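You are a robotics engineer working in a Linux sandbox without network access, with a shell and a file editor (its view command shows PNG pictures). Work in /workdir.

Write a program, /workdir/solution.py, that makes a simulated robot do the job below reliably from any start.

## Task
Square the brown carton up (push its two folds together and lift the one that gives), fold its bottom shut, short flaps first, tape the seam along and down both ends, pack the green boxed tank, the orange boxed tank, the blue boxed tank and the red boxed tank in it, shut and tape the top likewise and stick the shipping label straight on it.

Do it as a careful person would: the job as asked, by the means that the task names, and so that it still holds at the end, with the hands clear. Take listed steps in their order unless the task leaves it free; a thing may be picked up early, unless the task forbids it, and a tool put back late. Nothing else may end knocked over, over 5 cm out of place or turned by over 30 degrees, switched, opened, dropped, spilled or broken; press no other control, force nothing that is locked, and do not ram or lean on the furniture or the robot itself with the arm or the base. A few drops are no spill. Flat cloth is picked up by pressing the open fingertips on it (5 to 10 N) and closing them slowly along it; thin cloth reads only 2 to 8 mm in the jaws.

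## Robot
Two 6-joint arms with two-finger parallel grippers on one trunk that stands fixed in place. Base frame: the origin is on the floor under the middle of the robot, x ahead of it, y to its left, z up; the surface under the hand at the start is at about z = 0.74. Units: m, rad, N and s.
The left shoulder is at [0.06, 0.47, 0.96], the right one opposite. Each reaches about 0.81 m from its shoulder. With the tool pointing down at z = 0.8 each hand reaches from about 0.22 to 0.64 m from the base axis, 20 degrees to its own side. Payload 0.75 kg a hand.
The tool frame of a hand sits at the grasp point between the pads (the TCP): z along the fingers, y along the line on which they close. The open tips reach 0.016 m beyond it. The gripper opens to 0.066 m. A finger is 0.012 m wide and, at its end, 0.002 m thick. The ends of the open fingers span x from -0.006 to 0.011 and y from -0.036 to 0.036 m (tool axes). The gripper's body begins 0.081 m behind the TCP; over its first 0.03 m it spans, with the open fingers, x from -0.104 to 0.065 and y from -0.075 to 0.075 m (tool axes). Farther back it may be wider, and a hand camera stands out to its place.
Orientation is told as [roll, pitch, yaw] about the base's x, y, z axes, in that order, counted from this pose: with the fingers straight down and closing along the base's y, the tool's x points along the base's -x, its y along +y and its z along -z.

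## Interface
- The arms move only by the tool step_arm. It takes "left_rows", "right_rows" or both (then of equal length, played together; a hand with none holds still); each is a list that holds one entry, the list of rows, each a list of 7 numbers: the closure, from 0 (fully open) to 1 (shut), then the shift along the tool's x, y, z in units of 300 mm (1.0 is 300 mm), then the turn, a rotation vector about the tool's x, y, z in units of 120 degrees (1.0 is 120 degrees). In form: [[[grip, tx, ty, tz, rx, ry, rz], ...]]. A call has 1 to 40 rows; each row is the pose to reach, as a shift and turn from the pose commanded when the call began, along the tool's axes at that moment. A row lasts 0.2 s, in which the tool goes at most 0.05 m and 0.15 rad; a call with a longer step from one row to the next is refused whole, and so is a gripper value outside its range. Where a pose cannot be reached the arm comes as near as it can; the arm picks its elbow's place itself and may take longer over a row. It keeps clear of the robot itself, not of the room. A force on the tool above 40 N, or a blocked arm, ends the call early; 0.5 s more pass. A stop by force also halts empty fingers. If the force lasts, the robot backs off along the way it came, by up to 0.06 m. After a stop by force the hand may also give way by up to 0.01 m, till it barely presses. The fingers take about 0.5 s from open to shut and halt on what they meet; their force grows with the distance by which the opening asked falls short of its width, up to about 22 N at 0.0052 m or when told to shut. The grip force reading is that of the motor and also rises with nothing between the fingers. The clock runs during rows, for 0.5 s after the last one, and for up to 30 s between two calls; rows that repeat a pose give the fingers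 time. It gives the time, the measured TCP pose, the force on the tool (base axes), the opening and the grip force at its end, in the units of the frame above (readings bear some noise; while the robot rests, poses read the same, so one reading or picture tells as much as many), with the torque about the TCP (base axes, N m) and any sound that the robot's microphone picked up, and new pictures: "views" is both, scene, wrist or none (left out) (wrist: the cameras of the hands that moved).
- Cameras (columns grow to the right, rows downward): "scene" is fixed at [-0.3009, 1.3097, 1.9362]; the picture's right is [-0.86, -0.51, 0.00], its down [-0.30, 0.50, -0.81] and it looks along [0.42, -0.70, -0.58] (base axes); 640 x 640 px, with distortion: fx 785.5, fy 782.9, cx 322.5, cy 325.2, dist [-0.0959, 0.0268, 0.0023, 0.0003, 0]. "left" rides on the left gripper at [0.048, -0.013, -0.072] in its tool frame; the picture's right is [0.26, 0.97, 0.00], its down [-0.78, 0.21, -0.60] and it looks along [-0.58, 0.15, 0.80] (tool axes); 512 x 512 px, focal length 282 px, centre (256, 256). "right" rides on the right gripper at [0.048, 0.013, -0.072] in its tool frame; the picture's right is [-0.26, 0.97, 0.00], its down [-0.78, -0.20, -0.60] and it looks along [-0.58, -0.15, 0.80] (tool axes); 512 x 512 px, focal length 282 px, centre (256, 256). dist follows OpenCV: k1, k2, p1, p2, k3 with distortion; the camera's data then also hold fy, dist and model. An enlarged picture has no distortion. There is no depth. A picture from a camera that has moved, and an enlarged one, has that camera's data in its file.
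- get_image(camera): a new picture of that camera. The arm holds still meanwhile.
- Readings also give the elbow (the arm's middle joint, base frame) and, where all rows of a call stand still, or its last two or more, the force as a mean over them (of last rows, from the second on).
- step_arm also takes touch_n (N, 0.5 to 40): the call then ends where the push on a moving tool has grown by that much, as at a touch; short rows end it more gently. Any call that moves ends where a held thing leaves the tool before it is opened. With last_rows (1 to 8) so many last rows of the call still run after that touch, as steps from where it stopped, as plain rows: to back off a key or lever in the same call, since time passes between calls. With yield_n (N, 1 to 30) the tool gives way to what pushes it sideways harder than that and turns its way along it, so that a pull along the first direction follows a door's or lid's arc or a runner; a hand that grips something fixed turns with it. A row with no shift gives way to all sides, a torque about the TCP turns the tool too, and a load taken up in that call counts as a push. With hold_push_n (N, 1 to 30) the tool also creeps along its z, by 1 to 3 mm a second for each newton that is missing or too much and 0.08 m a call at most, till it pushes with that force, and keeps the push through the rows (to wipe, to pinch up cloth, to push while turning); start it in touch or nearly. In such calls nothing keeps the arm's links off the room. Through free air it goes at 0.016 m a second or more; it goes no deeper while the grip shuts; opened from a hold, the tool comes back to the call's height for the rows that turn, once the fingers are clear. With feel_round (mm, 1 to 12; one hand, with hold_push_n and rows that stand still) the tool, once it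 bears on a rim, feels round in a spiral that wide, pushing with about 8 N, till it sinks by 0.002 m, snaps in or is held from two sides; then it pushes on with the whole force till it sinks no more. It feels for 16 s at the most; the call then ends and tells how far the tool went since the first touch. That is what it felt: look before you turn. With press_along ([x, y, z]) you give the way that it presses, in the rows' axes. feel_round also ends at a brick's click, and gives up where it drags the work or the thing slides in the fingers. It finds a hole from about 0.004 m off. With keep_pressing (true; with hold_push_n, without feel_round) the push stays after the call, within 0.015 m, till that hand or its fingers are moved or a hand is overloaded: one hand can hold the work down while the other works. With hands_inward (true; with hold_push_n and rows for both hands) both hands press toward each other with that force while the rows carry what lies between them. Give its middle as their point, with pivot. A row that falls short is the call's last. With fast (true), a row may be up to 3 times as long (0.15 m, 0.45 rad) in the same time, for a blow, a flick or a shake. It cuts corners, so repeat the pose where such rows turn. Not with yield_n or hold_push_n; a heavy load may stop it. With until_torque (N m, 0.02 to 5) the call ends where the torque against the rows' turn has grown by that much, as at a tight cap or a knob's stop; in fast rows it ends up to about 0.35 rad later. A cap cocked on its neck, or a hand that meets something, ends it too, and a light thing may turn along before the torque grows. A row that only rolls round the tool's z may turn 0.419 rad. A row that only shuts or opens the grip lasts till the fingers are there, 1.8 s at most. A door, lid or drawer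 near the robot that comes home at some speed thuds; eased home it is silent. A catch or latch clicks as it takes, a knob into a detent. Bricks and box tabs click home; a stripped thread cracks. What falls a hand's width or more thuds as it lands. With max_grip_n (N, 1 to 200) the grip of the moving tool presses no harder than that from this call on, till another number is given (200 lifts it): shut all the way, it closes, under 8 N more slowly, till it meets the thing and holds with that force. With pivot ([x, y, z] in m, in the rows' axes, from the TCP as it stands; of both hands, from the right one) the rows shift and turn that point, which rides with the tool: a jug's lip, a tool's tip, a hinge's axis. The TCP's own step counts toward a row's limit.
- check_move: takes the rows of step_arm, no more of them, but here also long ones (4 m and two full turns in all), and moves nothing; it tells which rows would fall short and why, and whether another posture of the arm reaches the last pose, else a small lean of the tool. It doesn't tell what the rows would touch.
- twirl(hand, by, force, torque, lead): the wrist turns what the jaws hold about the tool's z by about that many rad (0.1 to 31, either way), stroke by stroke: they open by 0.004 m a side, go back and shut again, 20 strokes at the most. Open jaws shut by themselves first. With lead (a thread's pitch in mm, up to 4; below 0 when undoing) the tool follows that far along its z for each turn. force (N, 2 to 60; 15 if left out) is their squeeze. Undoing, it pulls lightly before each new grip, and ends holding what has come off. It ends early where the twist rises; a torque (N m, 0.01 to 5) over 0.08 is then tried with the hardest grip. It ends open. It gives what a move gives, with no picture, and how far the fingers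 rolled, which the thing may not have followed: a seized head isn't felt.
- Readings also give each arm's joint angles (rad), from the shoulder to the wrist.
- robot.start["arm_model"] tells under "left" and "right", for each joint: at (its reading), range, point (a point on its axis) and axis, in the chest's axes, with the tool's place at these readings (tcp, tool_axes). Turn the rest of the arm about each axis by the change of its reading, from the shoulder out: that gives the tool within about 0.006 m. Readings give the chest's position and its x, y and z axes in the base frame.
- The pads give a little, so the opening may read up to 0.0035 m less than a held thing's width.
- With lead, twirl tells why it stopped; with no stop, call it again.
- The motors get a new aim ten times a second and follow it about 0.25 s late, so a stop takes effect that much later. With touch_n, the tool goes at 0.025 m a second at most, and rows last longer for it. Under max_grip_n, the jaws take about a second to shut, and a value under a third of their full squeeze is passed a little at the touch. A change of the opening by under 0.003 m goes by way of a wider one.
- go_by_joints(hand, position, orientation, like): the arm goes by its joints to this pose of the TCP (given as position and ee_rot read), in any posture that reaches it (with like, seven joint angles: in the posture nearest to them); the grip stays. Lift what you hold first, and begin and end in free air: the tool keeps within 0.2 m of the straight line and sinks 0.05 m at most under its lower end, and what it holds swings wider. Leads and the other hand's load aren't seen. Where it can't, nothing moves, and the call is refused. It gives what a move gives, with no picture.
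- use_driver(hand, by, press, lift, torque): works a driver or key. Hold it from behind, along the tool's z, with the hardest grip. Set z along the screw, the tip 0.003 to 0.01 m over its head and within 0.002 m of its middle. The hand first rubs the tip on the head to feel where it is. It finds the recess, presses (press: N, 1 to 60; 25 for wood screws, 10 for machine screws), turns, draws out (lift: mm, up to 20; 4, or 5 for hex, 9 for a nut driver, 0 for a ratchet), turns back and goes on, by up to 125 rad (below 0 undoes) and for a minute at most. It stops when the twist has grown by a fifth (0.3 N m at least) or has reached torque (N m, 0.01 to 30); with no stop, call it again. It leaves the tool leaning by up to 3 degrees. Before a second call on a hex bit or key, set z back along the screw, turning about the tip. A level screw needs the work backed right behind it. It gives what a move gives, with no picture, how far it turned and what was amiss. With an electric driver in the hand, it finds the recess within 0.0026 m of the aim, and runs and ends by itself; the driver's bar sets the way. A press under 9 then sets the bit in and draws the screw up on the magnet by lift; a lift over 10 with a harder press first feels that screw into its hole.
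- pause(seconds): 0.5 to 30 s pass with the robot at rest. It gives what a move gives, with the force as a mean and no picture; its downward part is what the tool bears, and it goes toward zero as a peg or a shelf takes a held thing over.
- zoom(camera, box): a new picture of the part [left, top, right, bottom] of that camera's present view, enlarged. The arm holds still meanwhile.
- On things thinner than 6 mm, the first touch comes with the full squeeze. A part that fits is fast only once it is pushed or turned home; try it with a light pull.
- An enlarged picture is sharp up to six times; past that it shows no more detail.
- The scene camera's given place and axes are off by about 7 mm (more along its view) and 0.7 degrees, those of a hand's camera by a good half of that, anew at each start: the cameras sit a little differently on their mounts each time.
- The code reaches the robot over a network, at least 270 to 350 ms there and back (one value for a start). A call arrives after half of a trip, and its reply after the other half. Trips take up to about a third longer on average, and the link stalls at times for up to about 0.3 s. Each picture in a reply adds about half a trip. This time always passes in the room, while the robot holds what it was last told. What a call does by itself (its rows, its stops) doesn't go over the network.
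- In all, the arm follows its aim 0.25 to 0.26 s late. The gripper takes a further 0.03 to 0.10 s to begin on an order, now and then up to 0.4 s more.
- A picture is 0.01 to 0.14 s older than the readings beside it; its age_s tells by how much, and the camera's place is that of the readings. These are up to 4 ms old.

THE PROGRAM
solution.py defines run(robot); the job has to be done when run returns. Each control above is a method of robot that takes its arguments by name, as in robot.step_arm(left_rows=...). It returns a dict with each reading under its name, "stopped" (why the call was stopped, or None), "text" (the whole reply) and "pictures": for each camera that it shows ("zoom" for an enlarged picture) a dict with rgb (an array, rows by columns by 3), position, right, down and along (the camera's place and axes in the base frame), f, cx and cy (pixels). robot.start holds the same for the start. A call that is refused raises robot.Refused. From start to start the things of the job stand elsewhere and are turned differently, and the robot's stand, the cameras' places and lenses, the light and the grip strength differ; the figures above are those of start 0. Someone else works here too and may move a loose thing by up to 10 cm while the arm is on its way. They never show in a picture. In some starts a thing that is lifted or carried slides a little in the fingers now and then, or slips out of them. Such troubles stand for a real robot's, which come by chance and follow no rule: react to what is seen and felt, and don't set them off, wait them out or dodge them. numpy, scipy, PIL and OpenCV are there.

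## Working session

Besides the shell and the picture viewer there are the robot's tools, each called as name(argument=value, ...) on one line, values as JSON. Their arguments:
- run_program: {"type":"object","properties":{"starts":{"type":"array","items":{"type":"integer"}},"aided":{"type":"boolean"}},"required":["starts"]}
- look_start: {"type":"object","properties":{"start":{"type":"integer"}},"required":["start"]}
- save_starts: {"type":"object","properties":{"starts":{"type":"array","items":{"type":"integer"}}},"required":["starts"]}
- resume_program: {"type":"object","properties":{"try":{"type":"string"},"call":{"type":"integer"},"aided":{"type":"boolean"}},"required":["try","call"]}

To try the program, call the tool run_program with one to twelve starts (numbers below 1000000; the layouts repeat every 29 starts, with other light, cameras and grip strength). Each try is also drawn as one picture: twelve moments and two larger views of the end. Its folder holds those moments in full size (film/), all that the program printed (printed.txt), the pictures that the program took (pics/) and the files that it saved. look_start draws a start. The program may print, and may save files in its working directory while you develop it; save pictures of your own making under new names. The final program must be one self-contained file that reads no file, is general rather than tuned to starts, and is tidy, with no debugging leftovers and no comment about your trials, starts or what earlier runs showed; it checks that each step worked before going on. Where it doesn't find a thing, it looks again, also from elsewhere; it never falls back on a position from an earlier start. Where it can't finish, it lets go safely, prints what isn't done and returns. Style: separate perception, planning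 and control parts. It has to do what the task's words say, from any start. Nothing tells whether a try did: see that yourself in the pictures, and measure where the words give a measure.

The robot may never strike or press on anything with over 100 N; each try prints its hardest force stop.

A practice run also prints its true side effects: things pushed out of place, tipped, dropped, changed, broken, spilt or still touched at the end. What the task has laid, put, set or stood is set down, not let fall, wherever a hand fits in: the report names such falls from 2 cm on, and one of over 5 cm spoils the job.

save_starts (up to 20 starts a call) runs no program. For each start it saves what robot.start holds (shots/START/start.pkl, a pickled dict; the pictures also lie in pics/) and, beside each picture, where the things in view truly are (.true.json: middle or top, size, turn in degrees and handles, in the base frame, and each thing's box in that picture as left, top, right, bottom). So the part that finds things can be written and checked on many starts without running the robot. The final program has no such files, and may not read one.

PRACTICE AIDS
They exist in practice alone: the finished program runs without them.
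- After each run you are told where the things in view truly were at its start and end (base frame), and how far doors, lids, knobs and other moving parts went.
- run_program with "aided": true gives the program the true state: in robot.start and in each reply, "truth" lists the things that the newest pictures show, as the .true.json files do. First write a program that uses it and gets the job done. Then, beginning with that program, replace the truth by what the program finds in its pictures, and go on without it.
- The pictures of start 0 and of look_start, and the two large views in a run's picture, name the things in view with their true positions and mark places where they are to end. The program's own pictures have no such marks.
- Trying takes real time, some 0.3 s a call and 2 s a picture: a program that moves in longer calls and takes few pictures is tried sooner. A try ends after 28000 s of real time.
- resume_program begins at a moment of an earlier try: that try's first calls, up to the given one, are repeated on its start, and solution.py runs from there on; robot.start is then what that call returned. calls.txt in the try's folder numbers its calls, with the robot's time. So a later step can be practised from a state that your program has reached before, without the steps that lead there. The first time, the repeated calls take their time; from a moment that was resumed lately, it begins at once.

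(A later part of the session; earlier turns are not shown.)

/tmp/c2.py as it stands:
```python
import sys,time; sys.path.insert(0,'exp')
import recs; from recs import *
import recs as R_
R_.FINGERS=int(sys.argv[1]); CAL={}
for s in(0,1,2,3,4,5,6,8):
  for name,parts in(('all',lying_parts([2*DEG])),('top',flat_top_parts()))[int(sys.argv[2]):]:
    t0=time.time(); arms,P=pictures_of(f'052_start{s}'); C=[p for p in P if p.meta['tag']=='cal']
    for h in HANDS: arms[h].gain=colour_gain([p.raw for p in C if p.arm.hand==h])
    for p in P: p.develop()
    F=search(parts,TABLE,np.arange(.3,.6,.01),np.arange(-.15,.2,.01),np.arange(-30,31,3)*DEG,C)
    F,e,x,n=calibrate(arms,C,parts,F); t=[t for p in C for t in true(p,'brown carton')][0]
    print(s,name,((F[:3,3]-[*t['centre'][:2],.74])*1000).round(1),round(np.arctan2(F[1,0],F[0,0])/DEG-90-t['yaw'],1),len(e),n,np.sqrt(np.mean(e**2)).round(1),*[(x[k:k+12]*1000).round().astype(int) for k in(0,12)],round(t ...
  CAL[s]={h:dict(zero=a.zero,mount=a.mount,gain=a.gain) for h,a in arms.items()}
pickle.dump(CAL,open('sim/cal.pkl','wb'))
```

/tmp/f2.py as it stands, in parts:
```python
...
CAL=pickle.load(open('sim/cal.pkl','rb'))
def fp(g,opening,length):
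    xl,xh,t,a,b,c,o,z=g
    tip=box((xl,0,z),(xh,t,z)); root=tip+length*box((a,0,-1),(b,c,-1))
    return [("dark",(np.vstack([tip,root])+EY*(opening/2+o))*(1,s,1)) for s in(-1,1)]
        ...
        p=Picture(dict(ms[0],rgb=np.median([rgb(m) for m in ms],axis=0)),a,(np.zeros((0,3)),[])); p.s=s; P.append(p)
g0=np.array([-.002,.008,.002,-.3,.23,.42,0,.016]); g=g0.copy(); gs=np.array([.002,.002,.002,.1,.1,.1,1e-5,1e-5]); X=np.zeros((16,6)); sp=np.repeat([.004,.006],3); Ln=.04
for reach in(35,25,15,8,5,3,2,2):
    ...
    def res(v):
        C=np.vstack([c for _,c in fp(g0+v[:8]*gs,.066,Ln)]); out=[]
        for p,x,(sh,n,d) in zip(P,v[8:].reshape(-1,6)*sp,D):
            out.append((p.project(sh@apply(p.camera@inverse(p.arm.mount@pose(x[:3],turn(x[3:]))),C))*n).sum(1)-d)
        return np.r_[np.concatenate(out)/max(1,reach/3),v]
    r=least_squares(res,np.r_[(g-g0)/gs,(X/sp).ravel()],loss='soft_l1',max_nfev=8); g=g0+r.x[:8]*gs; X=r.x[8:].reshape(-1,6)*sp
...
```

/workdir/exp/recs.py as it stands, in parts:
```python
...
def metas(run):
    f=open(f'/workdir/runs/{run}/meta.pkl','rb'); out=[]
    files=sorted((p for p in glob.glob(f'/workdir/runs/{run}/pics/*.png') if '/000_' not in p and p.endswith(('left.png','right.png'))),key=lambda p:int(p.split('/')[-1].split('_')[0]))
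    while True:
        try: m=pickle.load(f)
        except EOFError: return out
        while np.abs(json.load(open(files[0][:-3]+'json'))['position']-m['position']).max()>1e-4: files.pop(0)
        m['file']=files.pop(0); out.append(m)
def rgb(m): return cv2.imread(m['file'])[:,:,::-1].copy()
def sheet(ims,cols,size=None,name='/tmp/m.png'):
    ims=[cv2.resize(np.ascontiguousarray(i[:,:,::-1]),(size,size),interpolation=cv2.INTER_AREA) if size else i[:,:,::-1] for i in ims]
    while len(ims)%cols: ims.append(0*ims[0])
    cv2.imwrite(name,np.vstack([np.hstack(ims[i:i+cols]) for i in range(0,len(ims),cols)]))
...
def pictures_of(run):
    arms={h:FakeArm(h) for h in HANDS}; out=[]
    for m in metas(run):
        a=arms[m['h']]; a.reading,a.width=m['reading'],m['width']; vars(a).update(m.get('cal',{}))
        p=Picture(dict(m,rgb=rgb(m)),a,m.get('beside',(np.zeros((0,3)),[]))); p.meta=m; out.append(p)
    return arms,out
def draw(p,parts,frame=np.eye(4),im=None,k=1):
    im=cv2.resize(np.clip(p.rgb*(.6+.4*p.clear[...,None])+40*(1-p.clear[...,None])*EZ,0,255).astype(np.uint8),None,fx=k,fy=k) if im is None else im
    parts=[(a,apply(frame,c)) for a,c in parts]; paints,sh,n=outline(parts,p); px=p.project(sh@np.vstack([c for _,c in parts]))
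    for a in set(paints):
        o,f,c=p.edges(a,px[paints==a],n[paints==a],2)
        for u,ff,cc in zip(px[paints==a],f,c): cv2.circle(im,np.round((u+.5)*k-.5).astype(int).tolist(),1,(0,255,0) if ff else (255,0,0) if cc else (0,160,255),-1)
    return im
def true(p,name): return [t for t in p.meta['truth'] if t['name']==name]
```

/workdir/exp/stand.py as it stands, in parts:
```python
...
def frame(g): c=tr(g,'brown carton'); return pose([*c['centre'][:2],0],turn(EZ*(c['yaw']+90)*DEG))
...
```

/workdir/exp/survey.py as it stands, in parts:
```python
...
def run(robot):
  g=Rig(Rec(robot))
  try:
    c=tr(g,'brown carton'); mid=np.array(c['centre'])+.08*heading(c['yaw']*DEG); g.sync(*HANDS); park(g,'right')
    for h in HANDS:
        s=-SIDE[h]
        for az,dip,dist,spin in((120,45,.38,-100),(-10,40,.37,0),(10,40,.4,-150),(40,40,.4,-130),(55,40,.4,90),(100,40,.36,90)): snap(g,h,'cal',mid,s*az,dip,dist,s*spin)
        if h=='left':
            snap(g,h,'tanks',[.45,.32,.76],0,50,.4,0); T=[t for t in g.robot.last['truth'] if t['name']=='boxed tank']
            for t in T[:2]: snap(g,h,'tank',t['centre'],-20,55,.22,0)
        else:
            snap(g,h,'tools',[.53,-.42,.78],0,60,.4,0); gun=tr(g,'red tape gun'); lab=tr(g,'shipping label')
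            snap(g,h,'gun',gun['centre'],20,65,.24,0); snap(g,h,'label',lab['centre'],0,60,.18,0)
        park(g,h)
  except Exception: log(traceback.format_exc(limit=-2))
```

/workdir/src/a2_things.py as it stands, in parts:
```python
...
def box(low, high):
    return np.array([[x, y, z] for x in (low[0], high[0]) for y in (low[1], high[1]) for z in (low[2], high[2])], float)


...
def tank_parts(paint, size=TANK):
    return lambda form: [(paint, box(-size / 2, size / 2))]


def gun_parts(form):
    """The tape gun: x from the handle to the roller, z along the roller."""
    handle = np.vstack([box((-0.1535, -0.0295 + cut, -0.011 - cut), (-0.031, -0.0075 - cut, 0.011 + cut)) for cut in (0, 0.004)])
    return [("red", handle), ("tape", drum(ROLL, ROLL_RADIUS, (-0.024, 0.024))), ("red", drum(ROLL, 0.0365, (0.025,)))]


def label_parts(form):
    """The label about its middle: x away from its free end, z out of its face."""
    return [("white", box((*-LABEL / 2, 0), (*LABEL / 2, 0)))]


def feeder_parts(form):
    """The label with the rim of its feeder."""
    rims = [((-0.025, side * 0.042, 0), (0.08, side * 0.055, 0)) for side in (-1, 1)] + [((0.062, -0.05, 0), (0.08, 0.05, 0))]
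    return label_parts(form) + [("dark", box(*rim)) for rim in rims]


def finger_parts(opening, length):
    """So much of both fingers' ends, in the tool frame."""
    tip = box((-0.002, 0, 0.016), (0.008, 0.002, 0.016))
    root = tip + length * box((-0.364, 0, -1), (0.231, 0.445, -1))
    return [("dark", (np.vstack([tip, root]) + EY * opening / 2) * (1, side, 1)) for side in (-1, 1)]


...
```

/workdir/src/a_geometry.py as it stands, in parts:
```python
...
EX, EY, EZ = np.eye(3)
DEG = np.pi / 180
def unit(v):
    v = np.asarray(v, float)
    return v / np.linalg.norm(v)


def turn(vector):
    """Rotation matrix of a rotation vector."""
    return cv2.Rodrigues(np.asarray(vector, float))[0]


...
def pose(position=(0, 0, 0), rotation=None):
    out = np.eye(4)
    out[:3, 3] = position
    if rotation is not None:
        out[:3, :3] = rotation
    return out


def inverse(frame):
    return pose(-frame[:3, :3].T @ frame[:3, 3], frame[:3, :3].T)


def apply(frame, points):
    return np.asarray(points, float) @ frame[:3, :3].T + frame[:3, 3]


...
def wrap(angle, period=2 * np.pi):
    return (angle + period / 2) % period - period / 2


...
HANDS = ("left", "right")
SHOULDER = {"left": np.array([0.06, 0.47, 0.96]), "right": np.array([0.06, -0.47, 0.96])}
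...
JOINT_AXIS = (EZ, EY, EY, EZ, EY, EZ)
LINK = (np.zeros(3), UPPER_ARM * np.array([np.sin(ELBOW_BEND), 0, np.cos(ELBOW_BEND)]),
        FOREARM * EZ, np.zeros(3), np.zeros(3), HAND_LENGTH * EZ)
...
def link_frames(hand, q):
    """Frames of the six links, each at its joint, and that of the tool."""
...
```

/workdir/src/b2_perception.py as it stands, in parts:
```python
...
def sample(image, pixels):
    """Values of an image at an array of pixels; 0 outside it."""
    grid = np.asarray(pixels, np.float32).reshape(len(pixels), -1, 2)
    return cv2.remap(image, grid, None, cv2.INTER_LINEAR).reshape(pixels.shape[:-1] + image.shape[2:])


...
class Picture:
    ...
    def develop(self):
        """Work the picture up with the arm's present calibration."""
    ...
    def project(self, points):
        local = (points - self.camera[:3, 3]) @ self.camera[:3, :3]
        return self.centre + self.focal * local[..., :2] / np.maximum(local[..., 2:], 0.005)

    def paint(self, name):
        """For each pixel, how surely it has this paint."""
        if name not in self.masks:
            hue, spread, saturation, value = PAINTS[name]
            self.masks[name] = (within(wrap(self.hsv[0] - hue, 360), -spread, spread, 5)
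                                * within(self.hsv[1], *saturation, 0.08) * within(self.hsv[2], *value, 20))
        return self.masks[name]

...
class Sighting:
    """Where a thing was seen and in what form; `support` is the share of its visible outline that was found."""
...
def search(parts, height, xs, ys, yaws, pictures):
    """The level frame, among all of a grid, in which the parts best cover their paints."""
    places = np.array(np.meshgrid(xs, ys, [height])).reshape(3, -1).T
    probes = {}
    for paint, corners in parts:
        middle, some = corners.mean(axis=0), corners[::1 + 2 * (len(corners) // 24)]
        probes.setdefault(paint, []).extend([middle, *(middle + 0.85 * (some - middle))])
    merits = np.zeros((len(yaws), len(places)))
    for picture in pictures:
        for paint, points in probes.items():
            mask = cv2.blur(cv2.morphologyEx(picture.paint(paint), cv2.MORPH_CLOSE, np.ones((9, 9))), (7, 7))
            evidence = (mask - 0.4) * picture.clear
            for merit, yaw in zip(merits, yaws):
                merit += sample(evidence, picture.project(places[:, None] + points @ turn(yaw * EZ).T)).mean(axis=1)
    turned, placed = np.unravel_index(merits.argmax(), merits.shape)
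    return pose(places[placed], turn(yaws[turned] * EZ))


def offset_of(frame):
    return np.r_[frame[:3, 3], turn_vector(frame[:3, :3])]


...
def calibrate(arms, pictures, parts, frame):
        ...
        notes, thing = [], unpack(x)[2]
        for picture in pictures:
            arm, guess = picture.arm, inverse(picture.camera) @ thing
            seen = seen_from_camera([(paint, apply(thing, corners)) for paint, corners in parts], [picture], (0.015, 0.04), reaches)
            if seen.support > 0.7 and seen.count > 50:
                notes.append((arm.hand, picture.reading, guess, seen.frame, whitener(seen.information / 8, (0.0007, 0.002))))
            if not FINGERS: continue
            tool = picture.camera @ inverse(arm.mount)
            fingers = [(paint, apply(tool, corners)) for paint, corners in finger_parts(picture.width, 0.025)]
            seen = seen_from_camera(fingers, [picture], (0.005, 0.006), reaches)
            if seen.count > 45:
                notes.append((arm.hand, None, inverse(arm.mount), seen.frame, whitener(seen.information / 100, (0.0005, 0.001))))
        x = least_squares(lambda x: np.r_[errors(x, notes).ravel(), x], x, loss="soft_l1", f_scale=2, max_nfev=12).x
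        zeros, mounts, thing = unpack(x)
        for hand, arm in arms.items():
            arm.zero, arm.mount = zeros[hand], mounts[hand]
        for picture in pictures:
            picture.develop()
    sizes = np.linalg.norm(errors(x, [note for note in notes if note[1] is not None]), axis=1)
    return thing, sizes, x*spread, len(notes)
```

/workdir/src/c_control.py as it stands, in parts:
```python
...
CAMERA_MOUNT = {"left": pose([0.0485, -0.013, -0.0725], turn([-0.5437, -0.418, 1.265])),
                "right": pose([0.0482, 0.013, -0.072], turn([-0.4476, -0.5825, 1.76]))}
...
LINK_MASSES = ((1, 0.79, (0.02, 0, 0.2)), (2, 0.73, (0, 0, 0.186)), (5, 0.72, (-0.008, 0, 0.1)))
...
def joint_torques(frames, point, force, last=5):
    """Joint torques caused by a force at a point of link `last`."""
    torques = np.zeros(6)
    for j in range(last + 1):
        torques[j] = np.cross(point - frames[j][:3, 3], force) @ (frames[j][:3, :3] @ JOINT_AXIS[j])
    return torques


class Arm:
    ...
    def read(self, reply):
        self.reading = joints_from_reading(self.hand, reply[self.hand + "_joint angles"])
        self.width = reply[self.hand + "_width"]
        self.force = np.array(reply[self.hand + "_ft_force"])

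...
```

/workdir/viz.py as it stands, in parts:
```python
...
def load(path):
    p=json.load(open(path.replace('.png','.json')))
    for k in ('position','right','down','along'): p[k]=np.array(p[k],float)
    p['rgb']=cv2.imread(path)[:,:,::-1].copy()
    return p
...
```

```bash
cd /workdir && python3 - <<'E'
s=open('/tmp/f2.py').read()
s=s.replace("xl,xh,t,a,b,c,o,z=g","xl,xh,d,a,b,c,o,z=g; t=.001").replace("box((a,0,-1)","box((a,d,-1)")
s=s.replace("g0=np.array([-.002,.008,.002,-.3,.23,.42,0,.016])","g0=np.array([-.002,.008,0,-.23,.23,.38,0,.016])").replace("[.002,.002,.002,.1,.1,.1,1e-5,1e-5]","[.002,.002,.05,.1,.1,.1,.001,.002]")
s=s.replace("return np.r_[np.concatenate(out)/max(1,reach/3),v]","return np.r_[np.concatenate(out)/max(1,reach/3),v[:8],((v[8:].reshape(-1,6)*sp-BA)/np.repeat([.0015,.005],3)).ravel()]")
s=s.replace("g0=np","BA=np.array([offset_of(inverse(p.arm.mount)@CAL[p.s][p.arm.hand]['mount']) for p in P])\ng0=np",1)
open('/tmp/f3.py','w').write(s)
E
python3 /tmp/f3.py
```

```text
35 [-0.0022  0.0082  0.0667 -0.3024  0.2035  0.4255 -0.0003  0.0171] 1755 0.04192694236934114
25 [-0.0019  0.0082  0.0815 -0.3233  0.2014  0.4345 -0.0005  0.0172] 1885 0.041078686225509954
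15 [-0.0018  0.0083  0.0888 -0.339   0.198   0.4457 -0.0005  0.0171] 1923 0.044207795622338605
8 [-0.0017  0.0083  0.0898 -0.3404  0.1997  0.4397 -0.0006  0.017 ] 1962 0.05087002088001924
5 [-0.0017  0.0083  0.0895 -0.3404  0.2039  0.4266 -0.0006  0.017 ] 1966 0.06264352828126504
3 [-0.0016  0.0084  0.0881 -0.3376  0.2079  0.4131 -0.0006  0.0169] 1961 0.09366665875097624
2 [-0.0016  0.0083  0.0882 -0.3378  0.2072  0.416  -0.0006  0.0169] 1957 0.09433319036770627
2 [-0.0016  0.0083  0.0881 -0.3377  0.2081  0.4126 -0.0006  0.0169] 1962 0.0901214880001362
0 left [ 2.9 -5.6 -4.9  5.6  4.5 -1.6] [ 3.5 -4.8 -6.3  2.2  1.7  1.6]
0 right [ 2.4 -0.2  4.3  7.5  0.8  1.8] [ 2.6  0.3  2.7  8.1 -0.1  1.6]
1 left [ 0.8 -2.2  7.8 -1.9 -1.3 -1.9] [ 1.  -2.4  7.2 -2.9 -1.3 -0.6]
1 right [ 1.8  1.  -1.3  3.4 -2.7  2.5] [ 1.7  1.7 -3.7  1.2 -0.6 -1.9]
2 left [4.  3.  4.7 0.9 9.7 0.1] [4.7 3.3 4.9 1.3 6.7 2.2]
2 right [ 1.9  4.2 -7.4  1.7 -2.4  3.1] [ 2.3  3.3 -5.6  0.4 -1.1 -1.1]
3 left [-1.7  0.9 -1.3 -2.2  1.5  3.8] [-1.7  0.7 -1.5 -2.9  1.7  4.4]
3 right [ 1.9  2.4 -1.7  2.4  6.5  7.6] [ 1.9  3.  -3.6  1.3  6.2  4.2]
4 left [-2.8  3.2  6.8 -4.8 -0.6 -1.9] [-2.9  3.   8.1 -1.7  0.4  2.5]
4 right [ 3.4 -1.2  3.7  0.8 -2.4 -2.7] [ 3.6 -1.7  4.   0.  -2.  -5.2]
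5 left [ 1.8 -3.2  0.5  0.6 -0.8 -8.3] [ 2.2 -4.1  4.3  0.5 -3.2 -0.1]
5 right [-1.  -0.6  1.  -4.4  0.6 -7. ] [-0.6 -0.6  0.8 -4.1 -1.6 -5.5]
6 left [ 1.3 -0.6 -0.2  5.4  9.9 -0.5] [ 1.5 -0.9  2.6  6.6  8.6  1.8]
6 right [-1.1  0.2  2.4  0.7  4.1  2.3] [-0.4  0.2  2.   0.5  3.1 -0. ]
8 left [ 0.8  1.2 -4.1  1.9  0.4 -5.1] [ 1.2  0.8 -1.   3.9 -1.1  1.9]
8 right [-1.8  1.8 -4.6  0.9  1.4  0.9] [-1.4  1.8 -5.2  0.6  0.4 -1.2]
[ 0.9105  0.268   0.3692  1.1481  1.8126 -0.4276] [1.9536 2.4499 4.2495 3.2809 3.9094 3.9951]
```

```bash
cd /workdir && python3 - <<'E'
s=open('src/a2_things.py').read()
s=s.replace('''    tip = box((-0.002, 0, 0.016), (0.008, 0.002, 0.016))
    root = tip + length * box((-0.364, 0, -1), (0.231, 0.445, -1))''','''    tip = box((-0.0016, -0.0006, 0.0169), (0.0083, 0.0004, 0.0169))
    root = tip + length * box((-0.338, 0.088, -1), (0.208, 0.413, -1))''')
open('src/a2_things.py','w').write(s)
s=open('src/b2_perception.py').read()
s=s.replace("finger_parts(picture.width, 0.025)","finger_parts(picture.width, 0.04)").replace("x*spread, len(notes)","x*spread, notes")
open('src/b2_perception.py','w').write(s)
s=open('/tmp/c2.py').read()
s=s.replace("len(e),n,","len(e),len(n),").replace("  CAL[s]=","  NOTES[s]=(n,F,x)\n  CAL[s]=").replace("CAL={}","CAL={}; NOTES={}")+"pickle.dump(NOTES,open('/tmp/notes.pkl','wb'))\n"
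open('/tmp/c2.py','w').write(s)
E
python3 /tmp/c2.py 1 1
```

```text
0 top [-5.1  1.4  1.9] 0.2 12 24 2.0 [ 12 -10   9 -24  27   7   3  -6  -6   2   3   1] [-6 -8  7 20 18 25  2  0  4  9  0  2] 3
1 top [10.2 -8.2  1.1] -0.9 12 24 1.6 [-14   1  -1  -8 -82  -4   1  -2   8  -2   0  -1] [-21  -3   6  -3 -10 -22   2   1  -2   2  -2   0] 4
2 top [6.8 3.4 1.5] 0.3 12 24 2.1 [  0  -4   3  20 -20 -32   4   3   5   1   8   1] [ 13   0  -3 -24 -36  -3   2   4  -6   0  -2   2] 3
3 top [5.8 0.4 0.2] -0.0 12 24 1.6 [ 22  -7   8 -51 -21  17  -2   1  -1  -2   2   4] [-14   4  -7  33 -12  -4   2   3  -2   2   5   6] 4
4 top [1.4 2.8 0.8] -0.1 12 24 2.0 [-3  1  4 30  4 56 -3  3  7 -2  2  0] [  3  11 -17   2  12 -74   3  -1   4   1  -2  -3] 3
5 top [ 6.3  1.9 -0.5] 0.7 12 24 2.4 [ -1  -1   2  25 -16  31   2  -4   2  -1  -1  -4] [ 24   9  -1 -55 -55 -49  -1  -1   1  -4  -1  -6] 3
6 top [-3.1  1.   0.3] 0.1 12 24 1.8 [ -4   4  -6  27  33 -59   1  -1   1   5  10   0] [ 16   1   2 -40   4 -32  -1   0   2   1   3   2] 3
8 top [-3.7 -3.  -0.9] -0.0 12 24 1.7 [ 16   2  -3 -25  55  34   2   0   1   5  -4   4] [  0   1   8 -23  16 -21  -2   2  -5   1   0   0] 3
```

```bash
cd /workdir && cat > /tmp/c4.py <<'E'
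import sys,time; sys.path.insert(0,'exp')
from recs import *
NOTES=pickle.load(open('/tmp/notes.pkl','rb'))
TR={s:[t for m in metas(f'052_start{s}') for t in m['truth'] if t['name']=='brown carton'][0] for s in NOTES}
def tau(h,q):
    fr=link_frames(h,q); return sum(joint_torques(fr,apply(fr[l],c),-9.81*m*EZ,l) for l,m,c in LINK_MASSES)
def fk(h,q,e):
    T=pose(SHOULDER[h]+e['base'],turn(np.r_[e['tilt'],0]))
    for j,(a,ax,l) in enumerate(zip(q,JOINT_AXIS,LINK)):
        T=T@pose((0,0,0),turn(ax*a))@pose(l*(1+e['len'][j]))@pose((0,0,0),turn(EX*e['twist'][j]))
    return T
SP=dict(base=[.005]*3,tilt=[.01]*2,len=[.01]*6,twist=[.005]*6,comp=[.01,.003,.003,.01,.02,.02],gain=[.01]*6,sin=[.01]*6,cos=[.01]*6,lash=[.005]*6,foc=[.01])
def solve(s,keys):
    notes,F,x0=NOTES[s]; base=np.r_[np.tile(np.repeat([0.02,0.04,0.005,0.006],3),2),0.05,0.05,0.003,0.2]; taus=[None if n[1] is None else tau(n[0],n[1]) for n in notes]
    ex=np.concatenate([SP[k] for k in keys]+[[]]); sp=np.r_[base,ex,ex]
    def un(x):
        x=x*sp; E={}; i=28
        for h in HANDS:
            E[h]={k:np.zeros(len(v)) for k,v in SP.items()}
            for k in keys: E[h][k]=x[i:i+len(SP[k])]; i+=len(SP[k])
        return x,E,F@pose(x[24:27],turn(x[27]*EZ))
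    def res(v):
        x,E,thing=un(v); out=[]
        for (h,q,guess,seen,W),t in zip(notes,taus):
            o=x[:12] if h=='left' else x[12:24]; e=E[h]; m=CAMERA_MOUNT[h]@pose(o[6:9],turn(o[9:]))
            tg=np.eye(4) if q is None else inverse(fk(h,q+o[:6]+e['comp']*t+e['gain']*(q-[0,0,1.5,0,1,0])+e['sin']*np.sin(q)+e['cos']*np.cos(q)+e['lash']*np.tanh(t/.02),e))@thing
            A=inverse(m)@tg; A[2,3]*=1+e['foc'][0]
            out.append(W@(offset_of(A@inverse(guess))-offset_of(seen)))
        return np.r_[np.ravel(out),v]
    r=least_squares(res,np.r_[x0[:24]/base[:24],np.zeros(len(sp)-24)],max_nfev=4); x,E,thing=un(r.x); J=r.jac
    return 2*r.cost,2*r.cost+np.linalg.slogdet(J.T@J)[1],E,(thing[:3,3]-[*TR[s]['centre'][:2],.74])*1000
for keys in eval(sys.argv[1]):
    R=[solve(s,keys) for s in NOTES]; print(keys,np.round([r[0] for r in R]),'evidence',round(sum(r[1] for r in R)),'xy',np.sqrt(np.mean([r[3]**2 for r in R],0)).round(1))
    for k in keys:
        for h in HANDS: A=np.array([r[2][h][k] for r in R])*1000; print('    ',k,h,A.mean(0).round(1),A.std(0).round(1))
E
timeout 560 python3 /tmp/c4.py "[[],['base'],['tilt'],['len'],['twist']]" > /tmp/o1 & timeout 560 python3 /tmp/c4.py "[['comp'],['gain'],['sin','cos'],['lash'],['foc']]" > /tmp/o2; wait; cat /tmp/o1 /tmp/o2
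```

```text
[] [59. 44. 66. 38. 58. 81. 52. 44.] evidence 1663 xy [5.9 3.5 1.3]
['base'] [51. 36. 65. 34. 58. 76. 51. 41.] evidence 1681 xy [5.7 3.  1. ]
     base left [ 0.3  0.9 -0.4] [0.8 1.2 1. ]
     base right [-0.3 -0.9  0.6] [0.8 1.3 0.8]
['tilt'] [42. 29. 39. 27. 45. 79. 50. 43.] evidence 1649 xy [6.  3.4 0.7]
     tilt left [-2.   3.5] [2.8 4.6]
     tilt right [3.  3.6] [1.4 3.9]
['len'] [52. 37. 64. 34. 52. 76. 50. 39.] evidence 1692 xy [5.6 3.7 1.2]
     len left [-0.  -3.8 -1.9  0.   0.  -2.6] [0.  2.2 2.7 0.  0.  4.7]
     len right [-0.   1.2 -2.7 -0.   0.  -2.5] [0.  2.5 2.4 0.  0.  5. ]
['twist'] [54. 40. 60. 35. 50. 71. 50. 40.] evidence 1748 xy [5.9 3.5 1.2]
     twist left [-0.2  1.1  0.3  0.9 -1.4 -0.9] [1.1 0.6 1.5 1.3 1.2 1.7]
     twist right [-0.3 -0.8 -1.3 -2.   1.9  0.2] [1.  0.9 1.1 0.7 1.7 1.3]
['comp'] [52. 39. 62. 35. 54. 77. 51. 41.] evidence 1746 xy [5.6 3.2 1. ]
     comp left [-0.  -0.1  0.9  1.6 -0.3 -2.2] [0.  0.4 0.6 4.4 3.3 5.8]
     comp right [ 0.   0.3 -0.2  0.5 -2.8 -0.7] [0.  0.3 1.  2.4 5.6 3.2]
['gain'] [50. 37. 57. 29. 46. 66. 46. 36.] evidence 1861 xy [5.5 3.2 1.6]
     gain left [ 0.1 -3.1 -1.9  0.3 -1.2  1. ] [3.3 3.3 3.  2.1 3.8 1. ]
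     gain right [ 3.4  5.4  2.  -0.7  1.6 -0.5] [2.6 1.9 1.4 0.8 2.1 0.7]
['sin', 'cos'] [46. 33. 54. 27. 44. 63. 43. 33.] evidence 1877 xy [5.5 3.1 1.6]
     sin left [ 1.2 -2.8  3.4 -0.1  0.4  0.1] [1.5 2.7 3.6 2.8 3.1 2.4]
     sin right [ 3.8  3.4 -2.  -1.1  0.4 -2. ] [2.9 1.8 2.7 1.1 1.3 1.7]
     cos left [-0.   0.3  1.3  1.2  1.2  1.4] [4.1 2.3 3.4 1.8 3.3 3.1]
     cos right [-1.5 -4.2 -1.3 -2.4 -1.1 -1.2] [2.2 1.6 1.5 2.  2.  1.7]
['lash'] [55. 39. 60. 34. 56. 77. 50. 41.] evidence 1722 xy [5.8 3.3 1.1]
     lash left [-0.  -0.1  0.1  0.3 -0.7 -0.7] [0.  0.3 0.3 2.  1.  1.8]
     lash right [-0.   0.1 -0.   0.1 -0.6 -0.4] [0.  0.3 0.4 1.2 1.1 1.1]
['foc'] [57. 42. 65. 38. 56. 75. 48. 42.] evidence 1675 xy [6.  3.4 1.4]
     foc left [-1.7] [5.3]
     foc right [1.2] [2.]
```

```bash
cd /workdir && cat > /tmp/t1.py <<'E'
import sys,time; sys.path.insert(0,'exp')
from recs import *
ims=[]
for s in(1,3):
    ims+=[rgb(m) for m in metas(f'052_start{s}')]
sheet(ims,6,240)
E
python3 /tmp/t1.py
```

```text
(no output)
```

View /tmp/m.png

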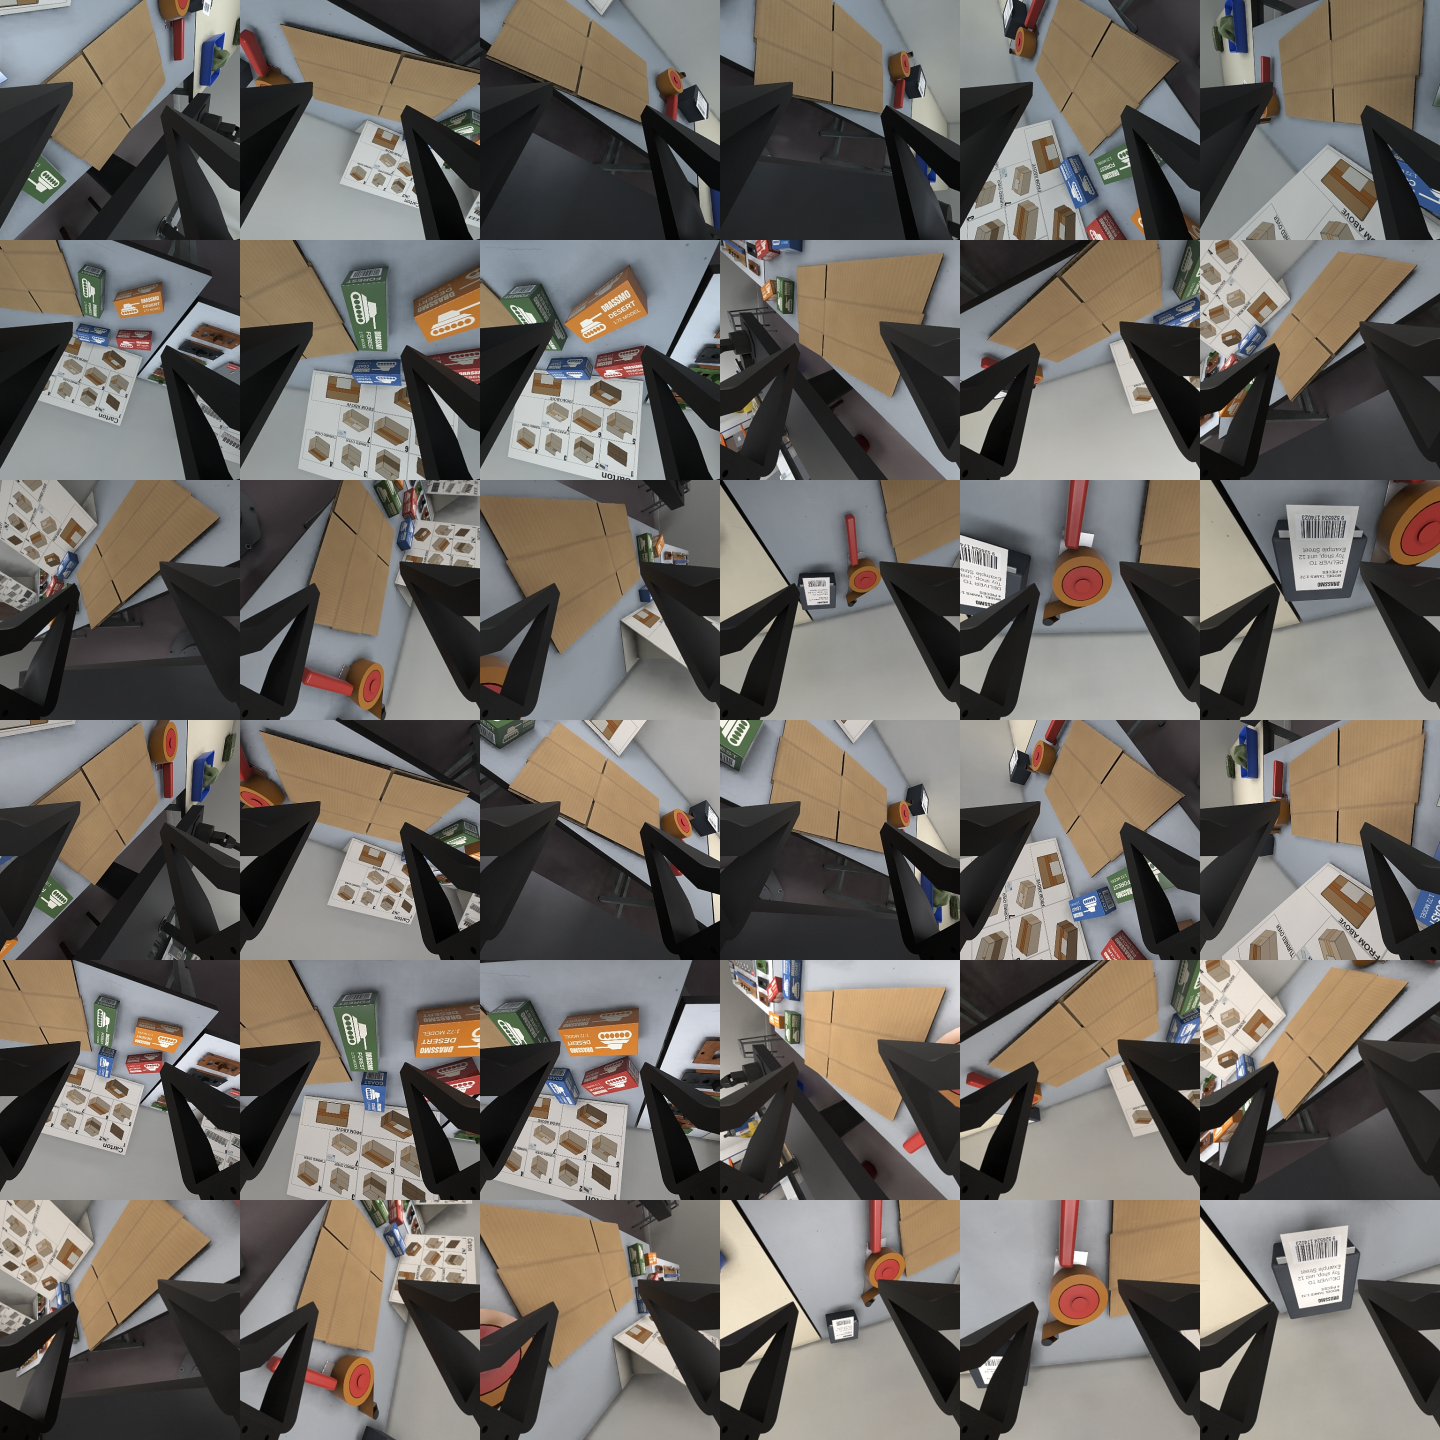

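```bash
cd /workdir && cat > /tmp/t2.py <<'E'
import sys,time; sys.path.insert(0,'exp')
from recs import *
CAL=pickle.load(open('sim/cal.pkl','rb')); NOTES=pickle.load(open('/tmp/notes.pkl','rb')); ims=[]
FLAT=[.01,.01,0,0,0,.1]
def rep(s,t,per=360,off=0):
    return f"{((s.frame[:3,3]-t['centre'])*1000).round().astype(int)[:2]} {wrap(np.arctan2(s.frame[1,0],s.frame[0,0])/DEG-t['yaw']-off,per):.1f} {s.support:.2f}/{s.count}"
for s in CAL:
    t0=time.time(); arms,P=pictures_of(f'052_start{s}')
    for h in HANDS: vars(arms[h]).update(CAL[s][h])
    for p in P: p.develop()
    tag=lambda *t:[p for p in P if p.meta['tag'] in t]; T=lambda n:[t for p in P for t in true(p,n)]; out=[]; im=None
    c=T('brown carton')[0]; out.append(rep(Sighting(NOTES[s][1],0,0,0,0),c,360,90))
    for col in TANK_PAINTS:
        m=tank_parts(col); F=search(m(0),TABLE+.021,np.arange(.26,.7,.01),np.arange(.1,.5,.01),np.arange(0,180,15)*DEG,tag('tanks'))
        r=fit(m,F,np.zeros(0),FLAT,tag('tanks','tank')); t=min(T('boxed tank'),key=lambda t:np.linalg.norm(t['centre']-r.frame[:3,3])); out.append(rep(r,t,180)); im=draw(tag('tank')[0],m(0),r.frame,im)
    ims.append(im)
    F=search(gun_parts(0),TABLE+.029,np.arange(.3,.7,.01),np.arange(-.55,-.15,.01),np.arange(-40,41,5)*DEG,tag('tools'))
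    r=fit(gun_parts,F,np.zeros(0),FLAT,tag('tools','gun')); out.append('G'+rep(r,T('red tape gun')[0])); ims.append(draw(tag('gun')[0],gun_parts(0),r.frame))
    F=search(feeder_parts(0),TABLE+.075,np.arange(.35,.8,.01),np.arange(-.65,-.3,.01),np.arange(-40,41,5)*DEG,tag('tools'))
    r=fit(label_parts,F,np.zeros(0),FLAT,tag('tools','label')); out.append('L'+rep(r,T('shipping label')[0],360,90)); ims.append(draw(tag('label')[0],label_parts(0),r.frame))
    print(s,' | '.join(out),round(time.time()-t0))
sheet([ims[i] for i in(3,4,5,12,13,14)],3,440)
E
python3 /tmp/t2.py
```

```text
0 [-5  1] 0.2 0.00/0 | [-48 -12] 11.9 0.11/27 | [9 7] 0.7 0.26/63 | [-5  3] 1.1 0.80/94 | [21 17] 0.4 0.73/55 | G[1 3] 0.3 0.76/230 | L[-139  -40] 4.6 0.15/18 1
1 [10 -8] -0.9 0.00/0 | [9 8] 15.6 0.14/35 | [36 -2] 5.7 0.22/47 | [12 -8] -0.2 0.60/84 | [15 -7] -3.5 0.74/71 | G[  9 -11] -1.0 0.74/206 | L[  0 -12] -1.4 0.81/116 1
2 [7 3] 0.3 0.00/0 | [24  3] 1.0 0.23/44 | [17 -7] 6.2 0.25/48 | [ 46 -10] 1.1 0.49/49 | [4 5] 2.5 0.66/76 | G[15  4] 0.5 0.74/166 | L[10  2] 0.8 0.78/111 1
3 [6 0] -0.0 0.00/0 | [26  0] -4.3 0.27/46 | [22  1] -0.4 0.28/57 | [31  2] -0.3 0.43/52 | [ 2 -1] -1.0 0.70/76 | G[12  0] -0.2 0.75/198 | L[5 0] -0.2 0.80/117 0
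4 [1 3] -0.1 0.00/0 | [22  5] -2.7 0.34/57 | [15  4] 5.3 0.25/57 | [14  0] -9.3 0.34/23 | [-4  4] -0.5 0.47/61 | G[9 3] -0.5 0.79/246 | L[-143   49] 43.3 0.13/9 1
5 [6 2] 0.7 0.00/0 | [25 -2] 0.1 0.59/105 | [20 16] -1.1 0.24/53 | [45 16] 21.3 0.14/18 | [13  4] -19.8 0.30/35 | G[12  1] 0.0 0.64/184 | L[  77 -118] 14.0 0.11/10 1
6 [-3  1] 0.1 0.00/0 | [12 -2] 1.0 0.49/99 | [-7  3] 0.5 0.49/66 | [ 18 -12] 1.4 0.46/41 | [43  4] -0.1 0.27/35 | G[3 1] 0.1 0.67/197 | L[-147   22] 38.5 0.04/3 1
8 [-4 -3] -0.0 0.00/0 | [ 4 -5] 10.9 0.23/27 | [-9  1] 0.3 0.40/87 | [  7 -37] 68.0 0.17/21 | [-9 -4] -2.4 0.50/71 | G[-2 -4] -0.2 0.74/192 | L[-169   18] -5.2 0.05/3 1
```

View /tmp/m.png

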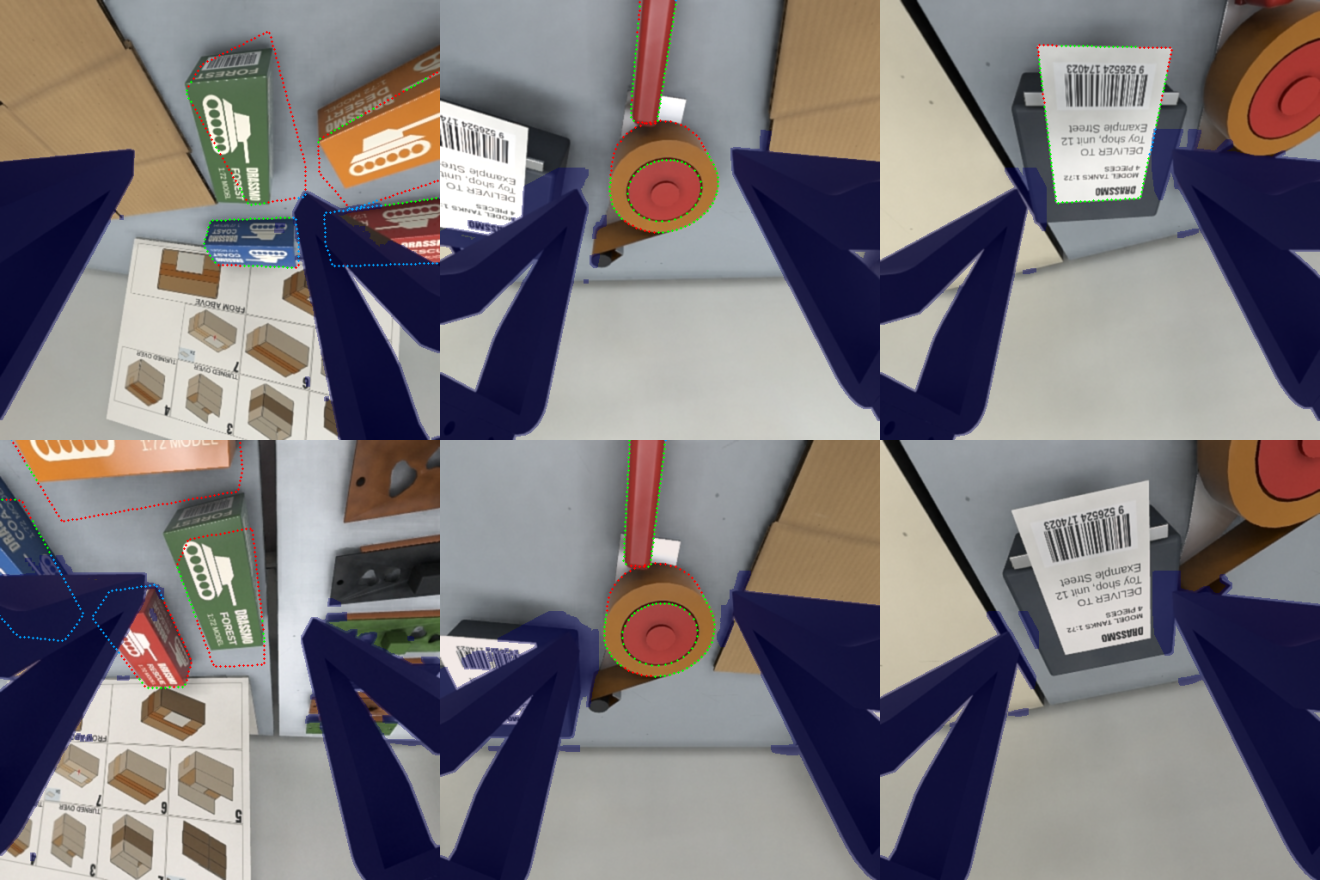

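```bash
cd /workdir && cat > /tmp/t3.py <<'E'
import sys,time; sys.path.insert(0,'exp')
from recs import *
CAL=pickle.load(open('sim/cal.pkl','rb')); NOTES=pickle.load(open('/tmp/notes.pkl','rb')); ims=[]
for s in (1,4,5):
    arms,P=pictures_of(f'052_start{s}')
    for h in HANDS: vars(arms[h]).update(CAL[s][h])
    for p in P: p.develop()
    tag=lambda *t:[p for p in P if p.meta['tag'] in t]; T=lambda n:[t for p in P for t in true(p,n)]
    c=T('brown carton')[0]; D=NOTES[s][1]@inverse(pose([*c['centre'][:2],NOTES[s][1][2,3]],turn(EZ*(c['yaw']+90)*DEG)))
    p=tag('tank')[0]; im=None
    for t in true(p,'boxed tank'): im=draw(p,tank_parts('green')(0),D@pose(t['centre'],turn(EZ*t['yaw']*DEG)),im); print(t)
    ims+=[im,np.clip(sum(p.paint(k)[...,None]*np.array(c) for k,c in zip(TANK_PAINTS,([0,255,0],[255,160,0],[60,60,255],[255,0,0]))),0,255).astype(np.uint8)]
sheet(ims[::2]+ims[1::2],3,440)
E
python3 /tmp/t3.py | cut -c1-200 | head -12
```

```text
{'name': 'boxed tank', 'centre': [0.417, 0.205, 0.761], 'size': [0.115, 0.052, 0.042], 'yaw': 3.0, 'tilt': 0, 'foot_top_z': [0.74, 0.782]}
{'name': 'boxed tank', 'centre': [0.393, 0.326, 0.761], 'size': [0.115, 0.052, 0.042], 'yaw': 123.0, 'tilt': 0, 'foot_top_z': [0.74, 0.782]}
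{'name': 'boxed tank', 'centre': [0.58, 0.212, 0.761], 'size': [0.115, 0.052, 0.042], 'yaw': -79.0, 'tilt': 0, 'foot_top_z': [0.74, 0.782]}
{'name': 'boxed tank', 'centre': [0.534, 0.356, 0.761], 'size': [0.115, 0.052, 0.042], 'yaw': 113.0, 'tilt': 0, 'foot_top_z': [0.74, 0.782]}
{'name': 'boxed tank', 'centre': [0.482, 0.366, 0.761], 'size': [0.115, 0.052, 0.042], 'yaw': 4.0, 'tilt': 0, 'foot_top_z': [0.74, 0.782]}
{'name': 'boxed tank', 'centre': [0.368, 0.331, 0.761], 'size': [0.115, 0.052, 0.042], 'yaw': 84.0, 'tilt': 0, 'foot_top_z': [0.74, 0.782]}
{'name': 'boxed tank', 'centre': [0.437, 0.182, 0.761], 'size': [0.115, 0.052, 0.042], 'yaw': -2.0, 'tilt': 0, 'foot_top_z': [0.74, 0.782]}
{'name': 'boxed tank', 'centre': [0.547, 0.27, 0.761], 'size': [0.115, 0.052, 0.042], 'yaw': 2.0, 'tilt': 0, 'foot_top_z': [0.74, 0.782]}
{'name': 'boxed tank', 'centre': [0.36, 0.294, 0.761], 'size': [0.115, 0.052, 0.042], 'yaw': -15.0, 'tilt': 0, 'foot_top_z': [0.74, 0.782]}
{'name': 'boxed tank', 'centre': [0.354, 0.436, 0.761], 'size': [0.115, 0.052, 0.042], 'yaw': 13.0, 'tilt': 0, 'foot_top_z': [0.74, 0.782]}
{'name': 'boxed tank', 'centre': [0.508, 0.273, 0.761], 'size': [0.115, 0.052, 0.042], 'yaw': -9.0, 'tilt': 0, 'foot_top_z': [0.74, 0.782]}
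{'name': 'boxed tank', 'centre': [0.491, 0.422, 0.761], 'size': [0.115, 0.052, 0.042], 'yaw': 113.0, 'tilt': 0, 'foot_top_z': [0.74, 0.782]}
```

View /tmp/m.png

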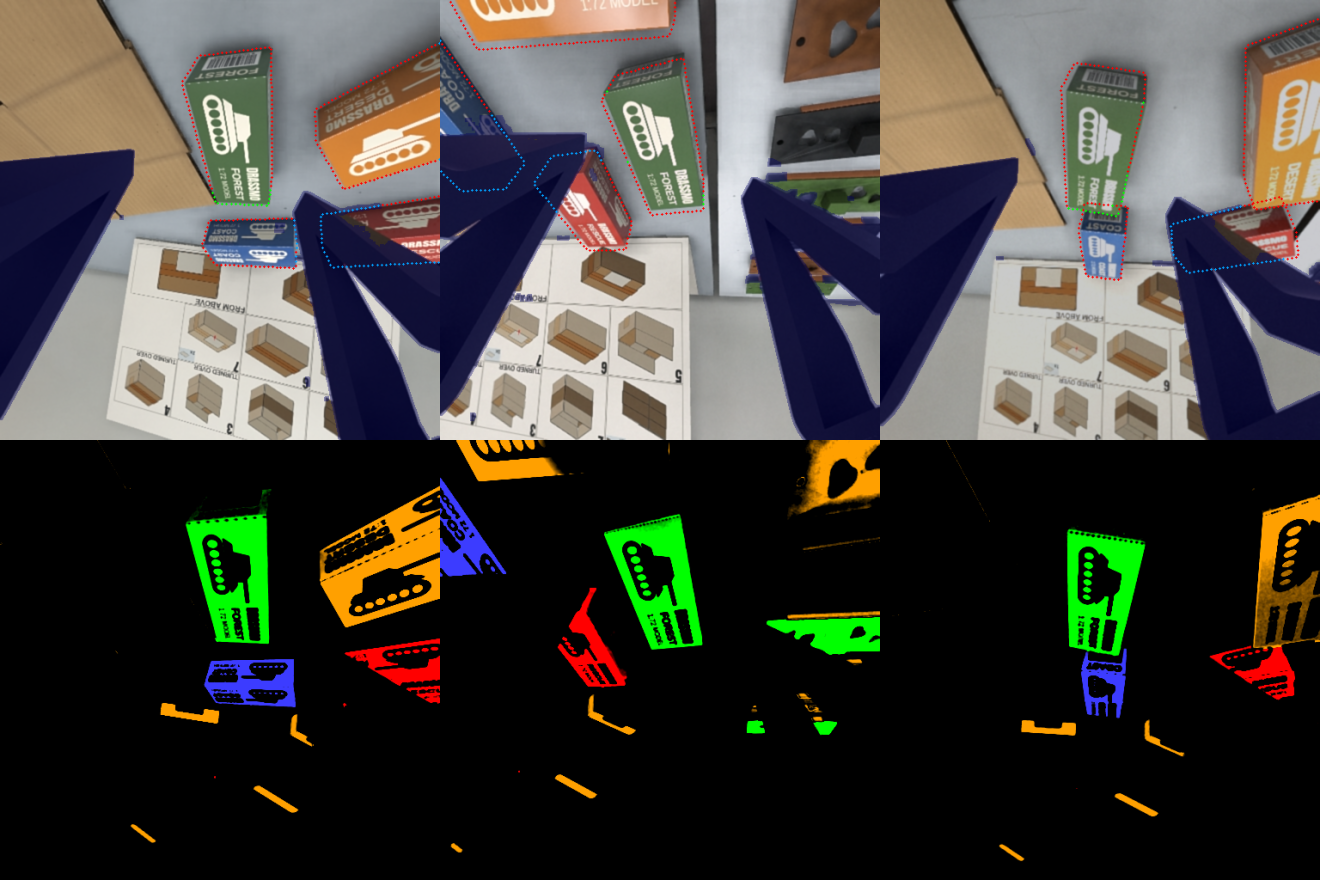

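```bash
cd /workdir && cat > /tmp/t4.py <<'E'
import sys,time; sys.path.insert(0,'exp')
from recs import *
CAL=pickle.load(open('sim/cal.pkl','rb')); NOTES=pickle.load(open('/tmp/notes.pkl','rb')); R={}
U=np.array(np.meshgrid(np.linspace(-.8,.8,20),np.linspace(-.7,.7,12))).reshape(2,-1).T
for s in CAL:
    arms,P=pictures_of(f'052_start{s}')
    for h in HANDS: vars(arms[h]).update(CAL[s][h])
    for p in P: p.develop()
    T=lambda n:[t for p in P for t in true(p,n)]
    c=T('brown carton')[0]; D=NOTES[s][1]@inverse(pose([*c['centre'][:2],NOTES[s][1][2,3]],turn(EZ*(c['yaw']+90)*DEG)))
    for p in P:
      H=np.dstack([p.hsv[0],p.hsv[1]*100,p.hsv[2],p.hsv[1]*p.hsv[2]])
      def stat(pts):
        px=p.project(pts)
        if sample(p.clear,px).mean()<.9: return
        v=sample(H,px.round()); return v[np.argsort(v[:,3])[int(.75*len(v))]]
      for t in true(p,'boxed tank'):
        F=D@pose(t['centre'],turn(EZ*t['yaw']*DEG)); v=stat(apply(F,np.c_[U,1+0*U[:,0]]*TANK/2))
        if v is None: continue
        col=min(TANK_PAINTS,key=lambda k:abs(wrap(PAINTS[k][0]-v[0],360))); R.setdefault(col+' top',[]).append(v); e=apply(inverse(F),p.camera[:3,3])
        if abs(unit(e)[1])>.4 and p.meta['tag']!='cal':
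            v=stat(apply(F,np.c_[U[:,0],np.sign(e[1])+0*U[:,0],U[:,1]]*TANK/2))
            if v is not None: R.setdefault(col+' side',[]).append(v)
      v=stat(apply(NOTES[s][1],np.c_[U*.04+[0,-.08],.012+0*U[:,0]]))
      if v is not None: R.setdefault('card',[]).append(v)
      v=stat(np.c_[U*.01+[.37,-.45],.74+0*U[:,0]])
      if v is not None: R.setdefault('table',[]).append(v)
for k,v in sorted(R.items()): v=np.array(v); v[:,0]=wrap(v[:,0]-120,360)+120; print(k,len(v),*[np.percentile(v[:,i],[0,10,50,90,100]).round().astype(int) for i in range(4)])
E
python3 /tmp/t4.py
```

```text
blue side 8 [216 216 217 218 218] [29 30 47 55 56] [ 73  78  87 114 138] [21 23 44 55 66]
blue top 47 [214 217 218 219 221] [26 31 44 54 60] [138 149 165 191 206] [46 53 74 87 90]
card 98 [32 34 34 35 36] [39 40 41 42 42] [141 154 163 175 190] [60 64 67 71 76]
green side 4 [ 94  97 109 132 140] [12 12 14 15 16] [ 66  69  84 120 132] [10 10 12 15 16]
green top 34 [ 90  93 101 106 112] [16 22 30 34 36] [ 98 103 118 141 147] [23 29 34 37 41]
orange side 9 [23 24 24 26 26] [37 49 57 64 64] [ 84  86 111 128 138] [32 41 63 79 81]
orange top 35 [28 28 29 32 69] [26 45 60 74 77] [119 183 208 228 240] [ 31  93 130 157 168]
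red side 11 [-1  1  3  8 10] [32 34 51 61 66] [ 78  85  99 114 141] [33 39 44 64 66]
red top 32 [ 3  4  6  9 10] [36 39 53 61 64] [155 160 190 205 222] [ 72  78  99 113 120]
table 28 [-16   1 202 209 216] [ 3  6 10 56 65] [ 86 148 168 193 211] [  5   8  17  91 125]
```

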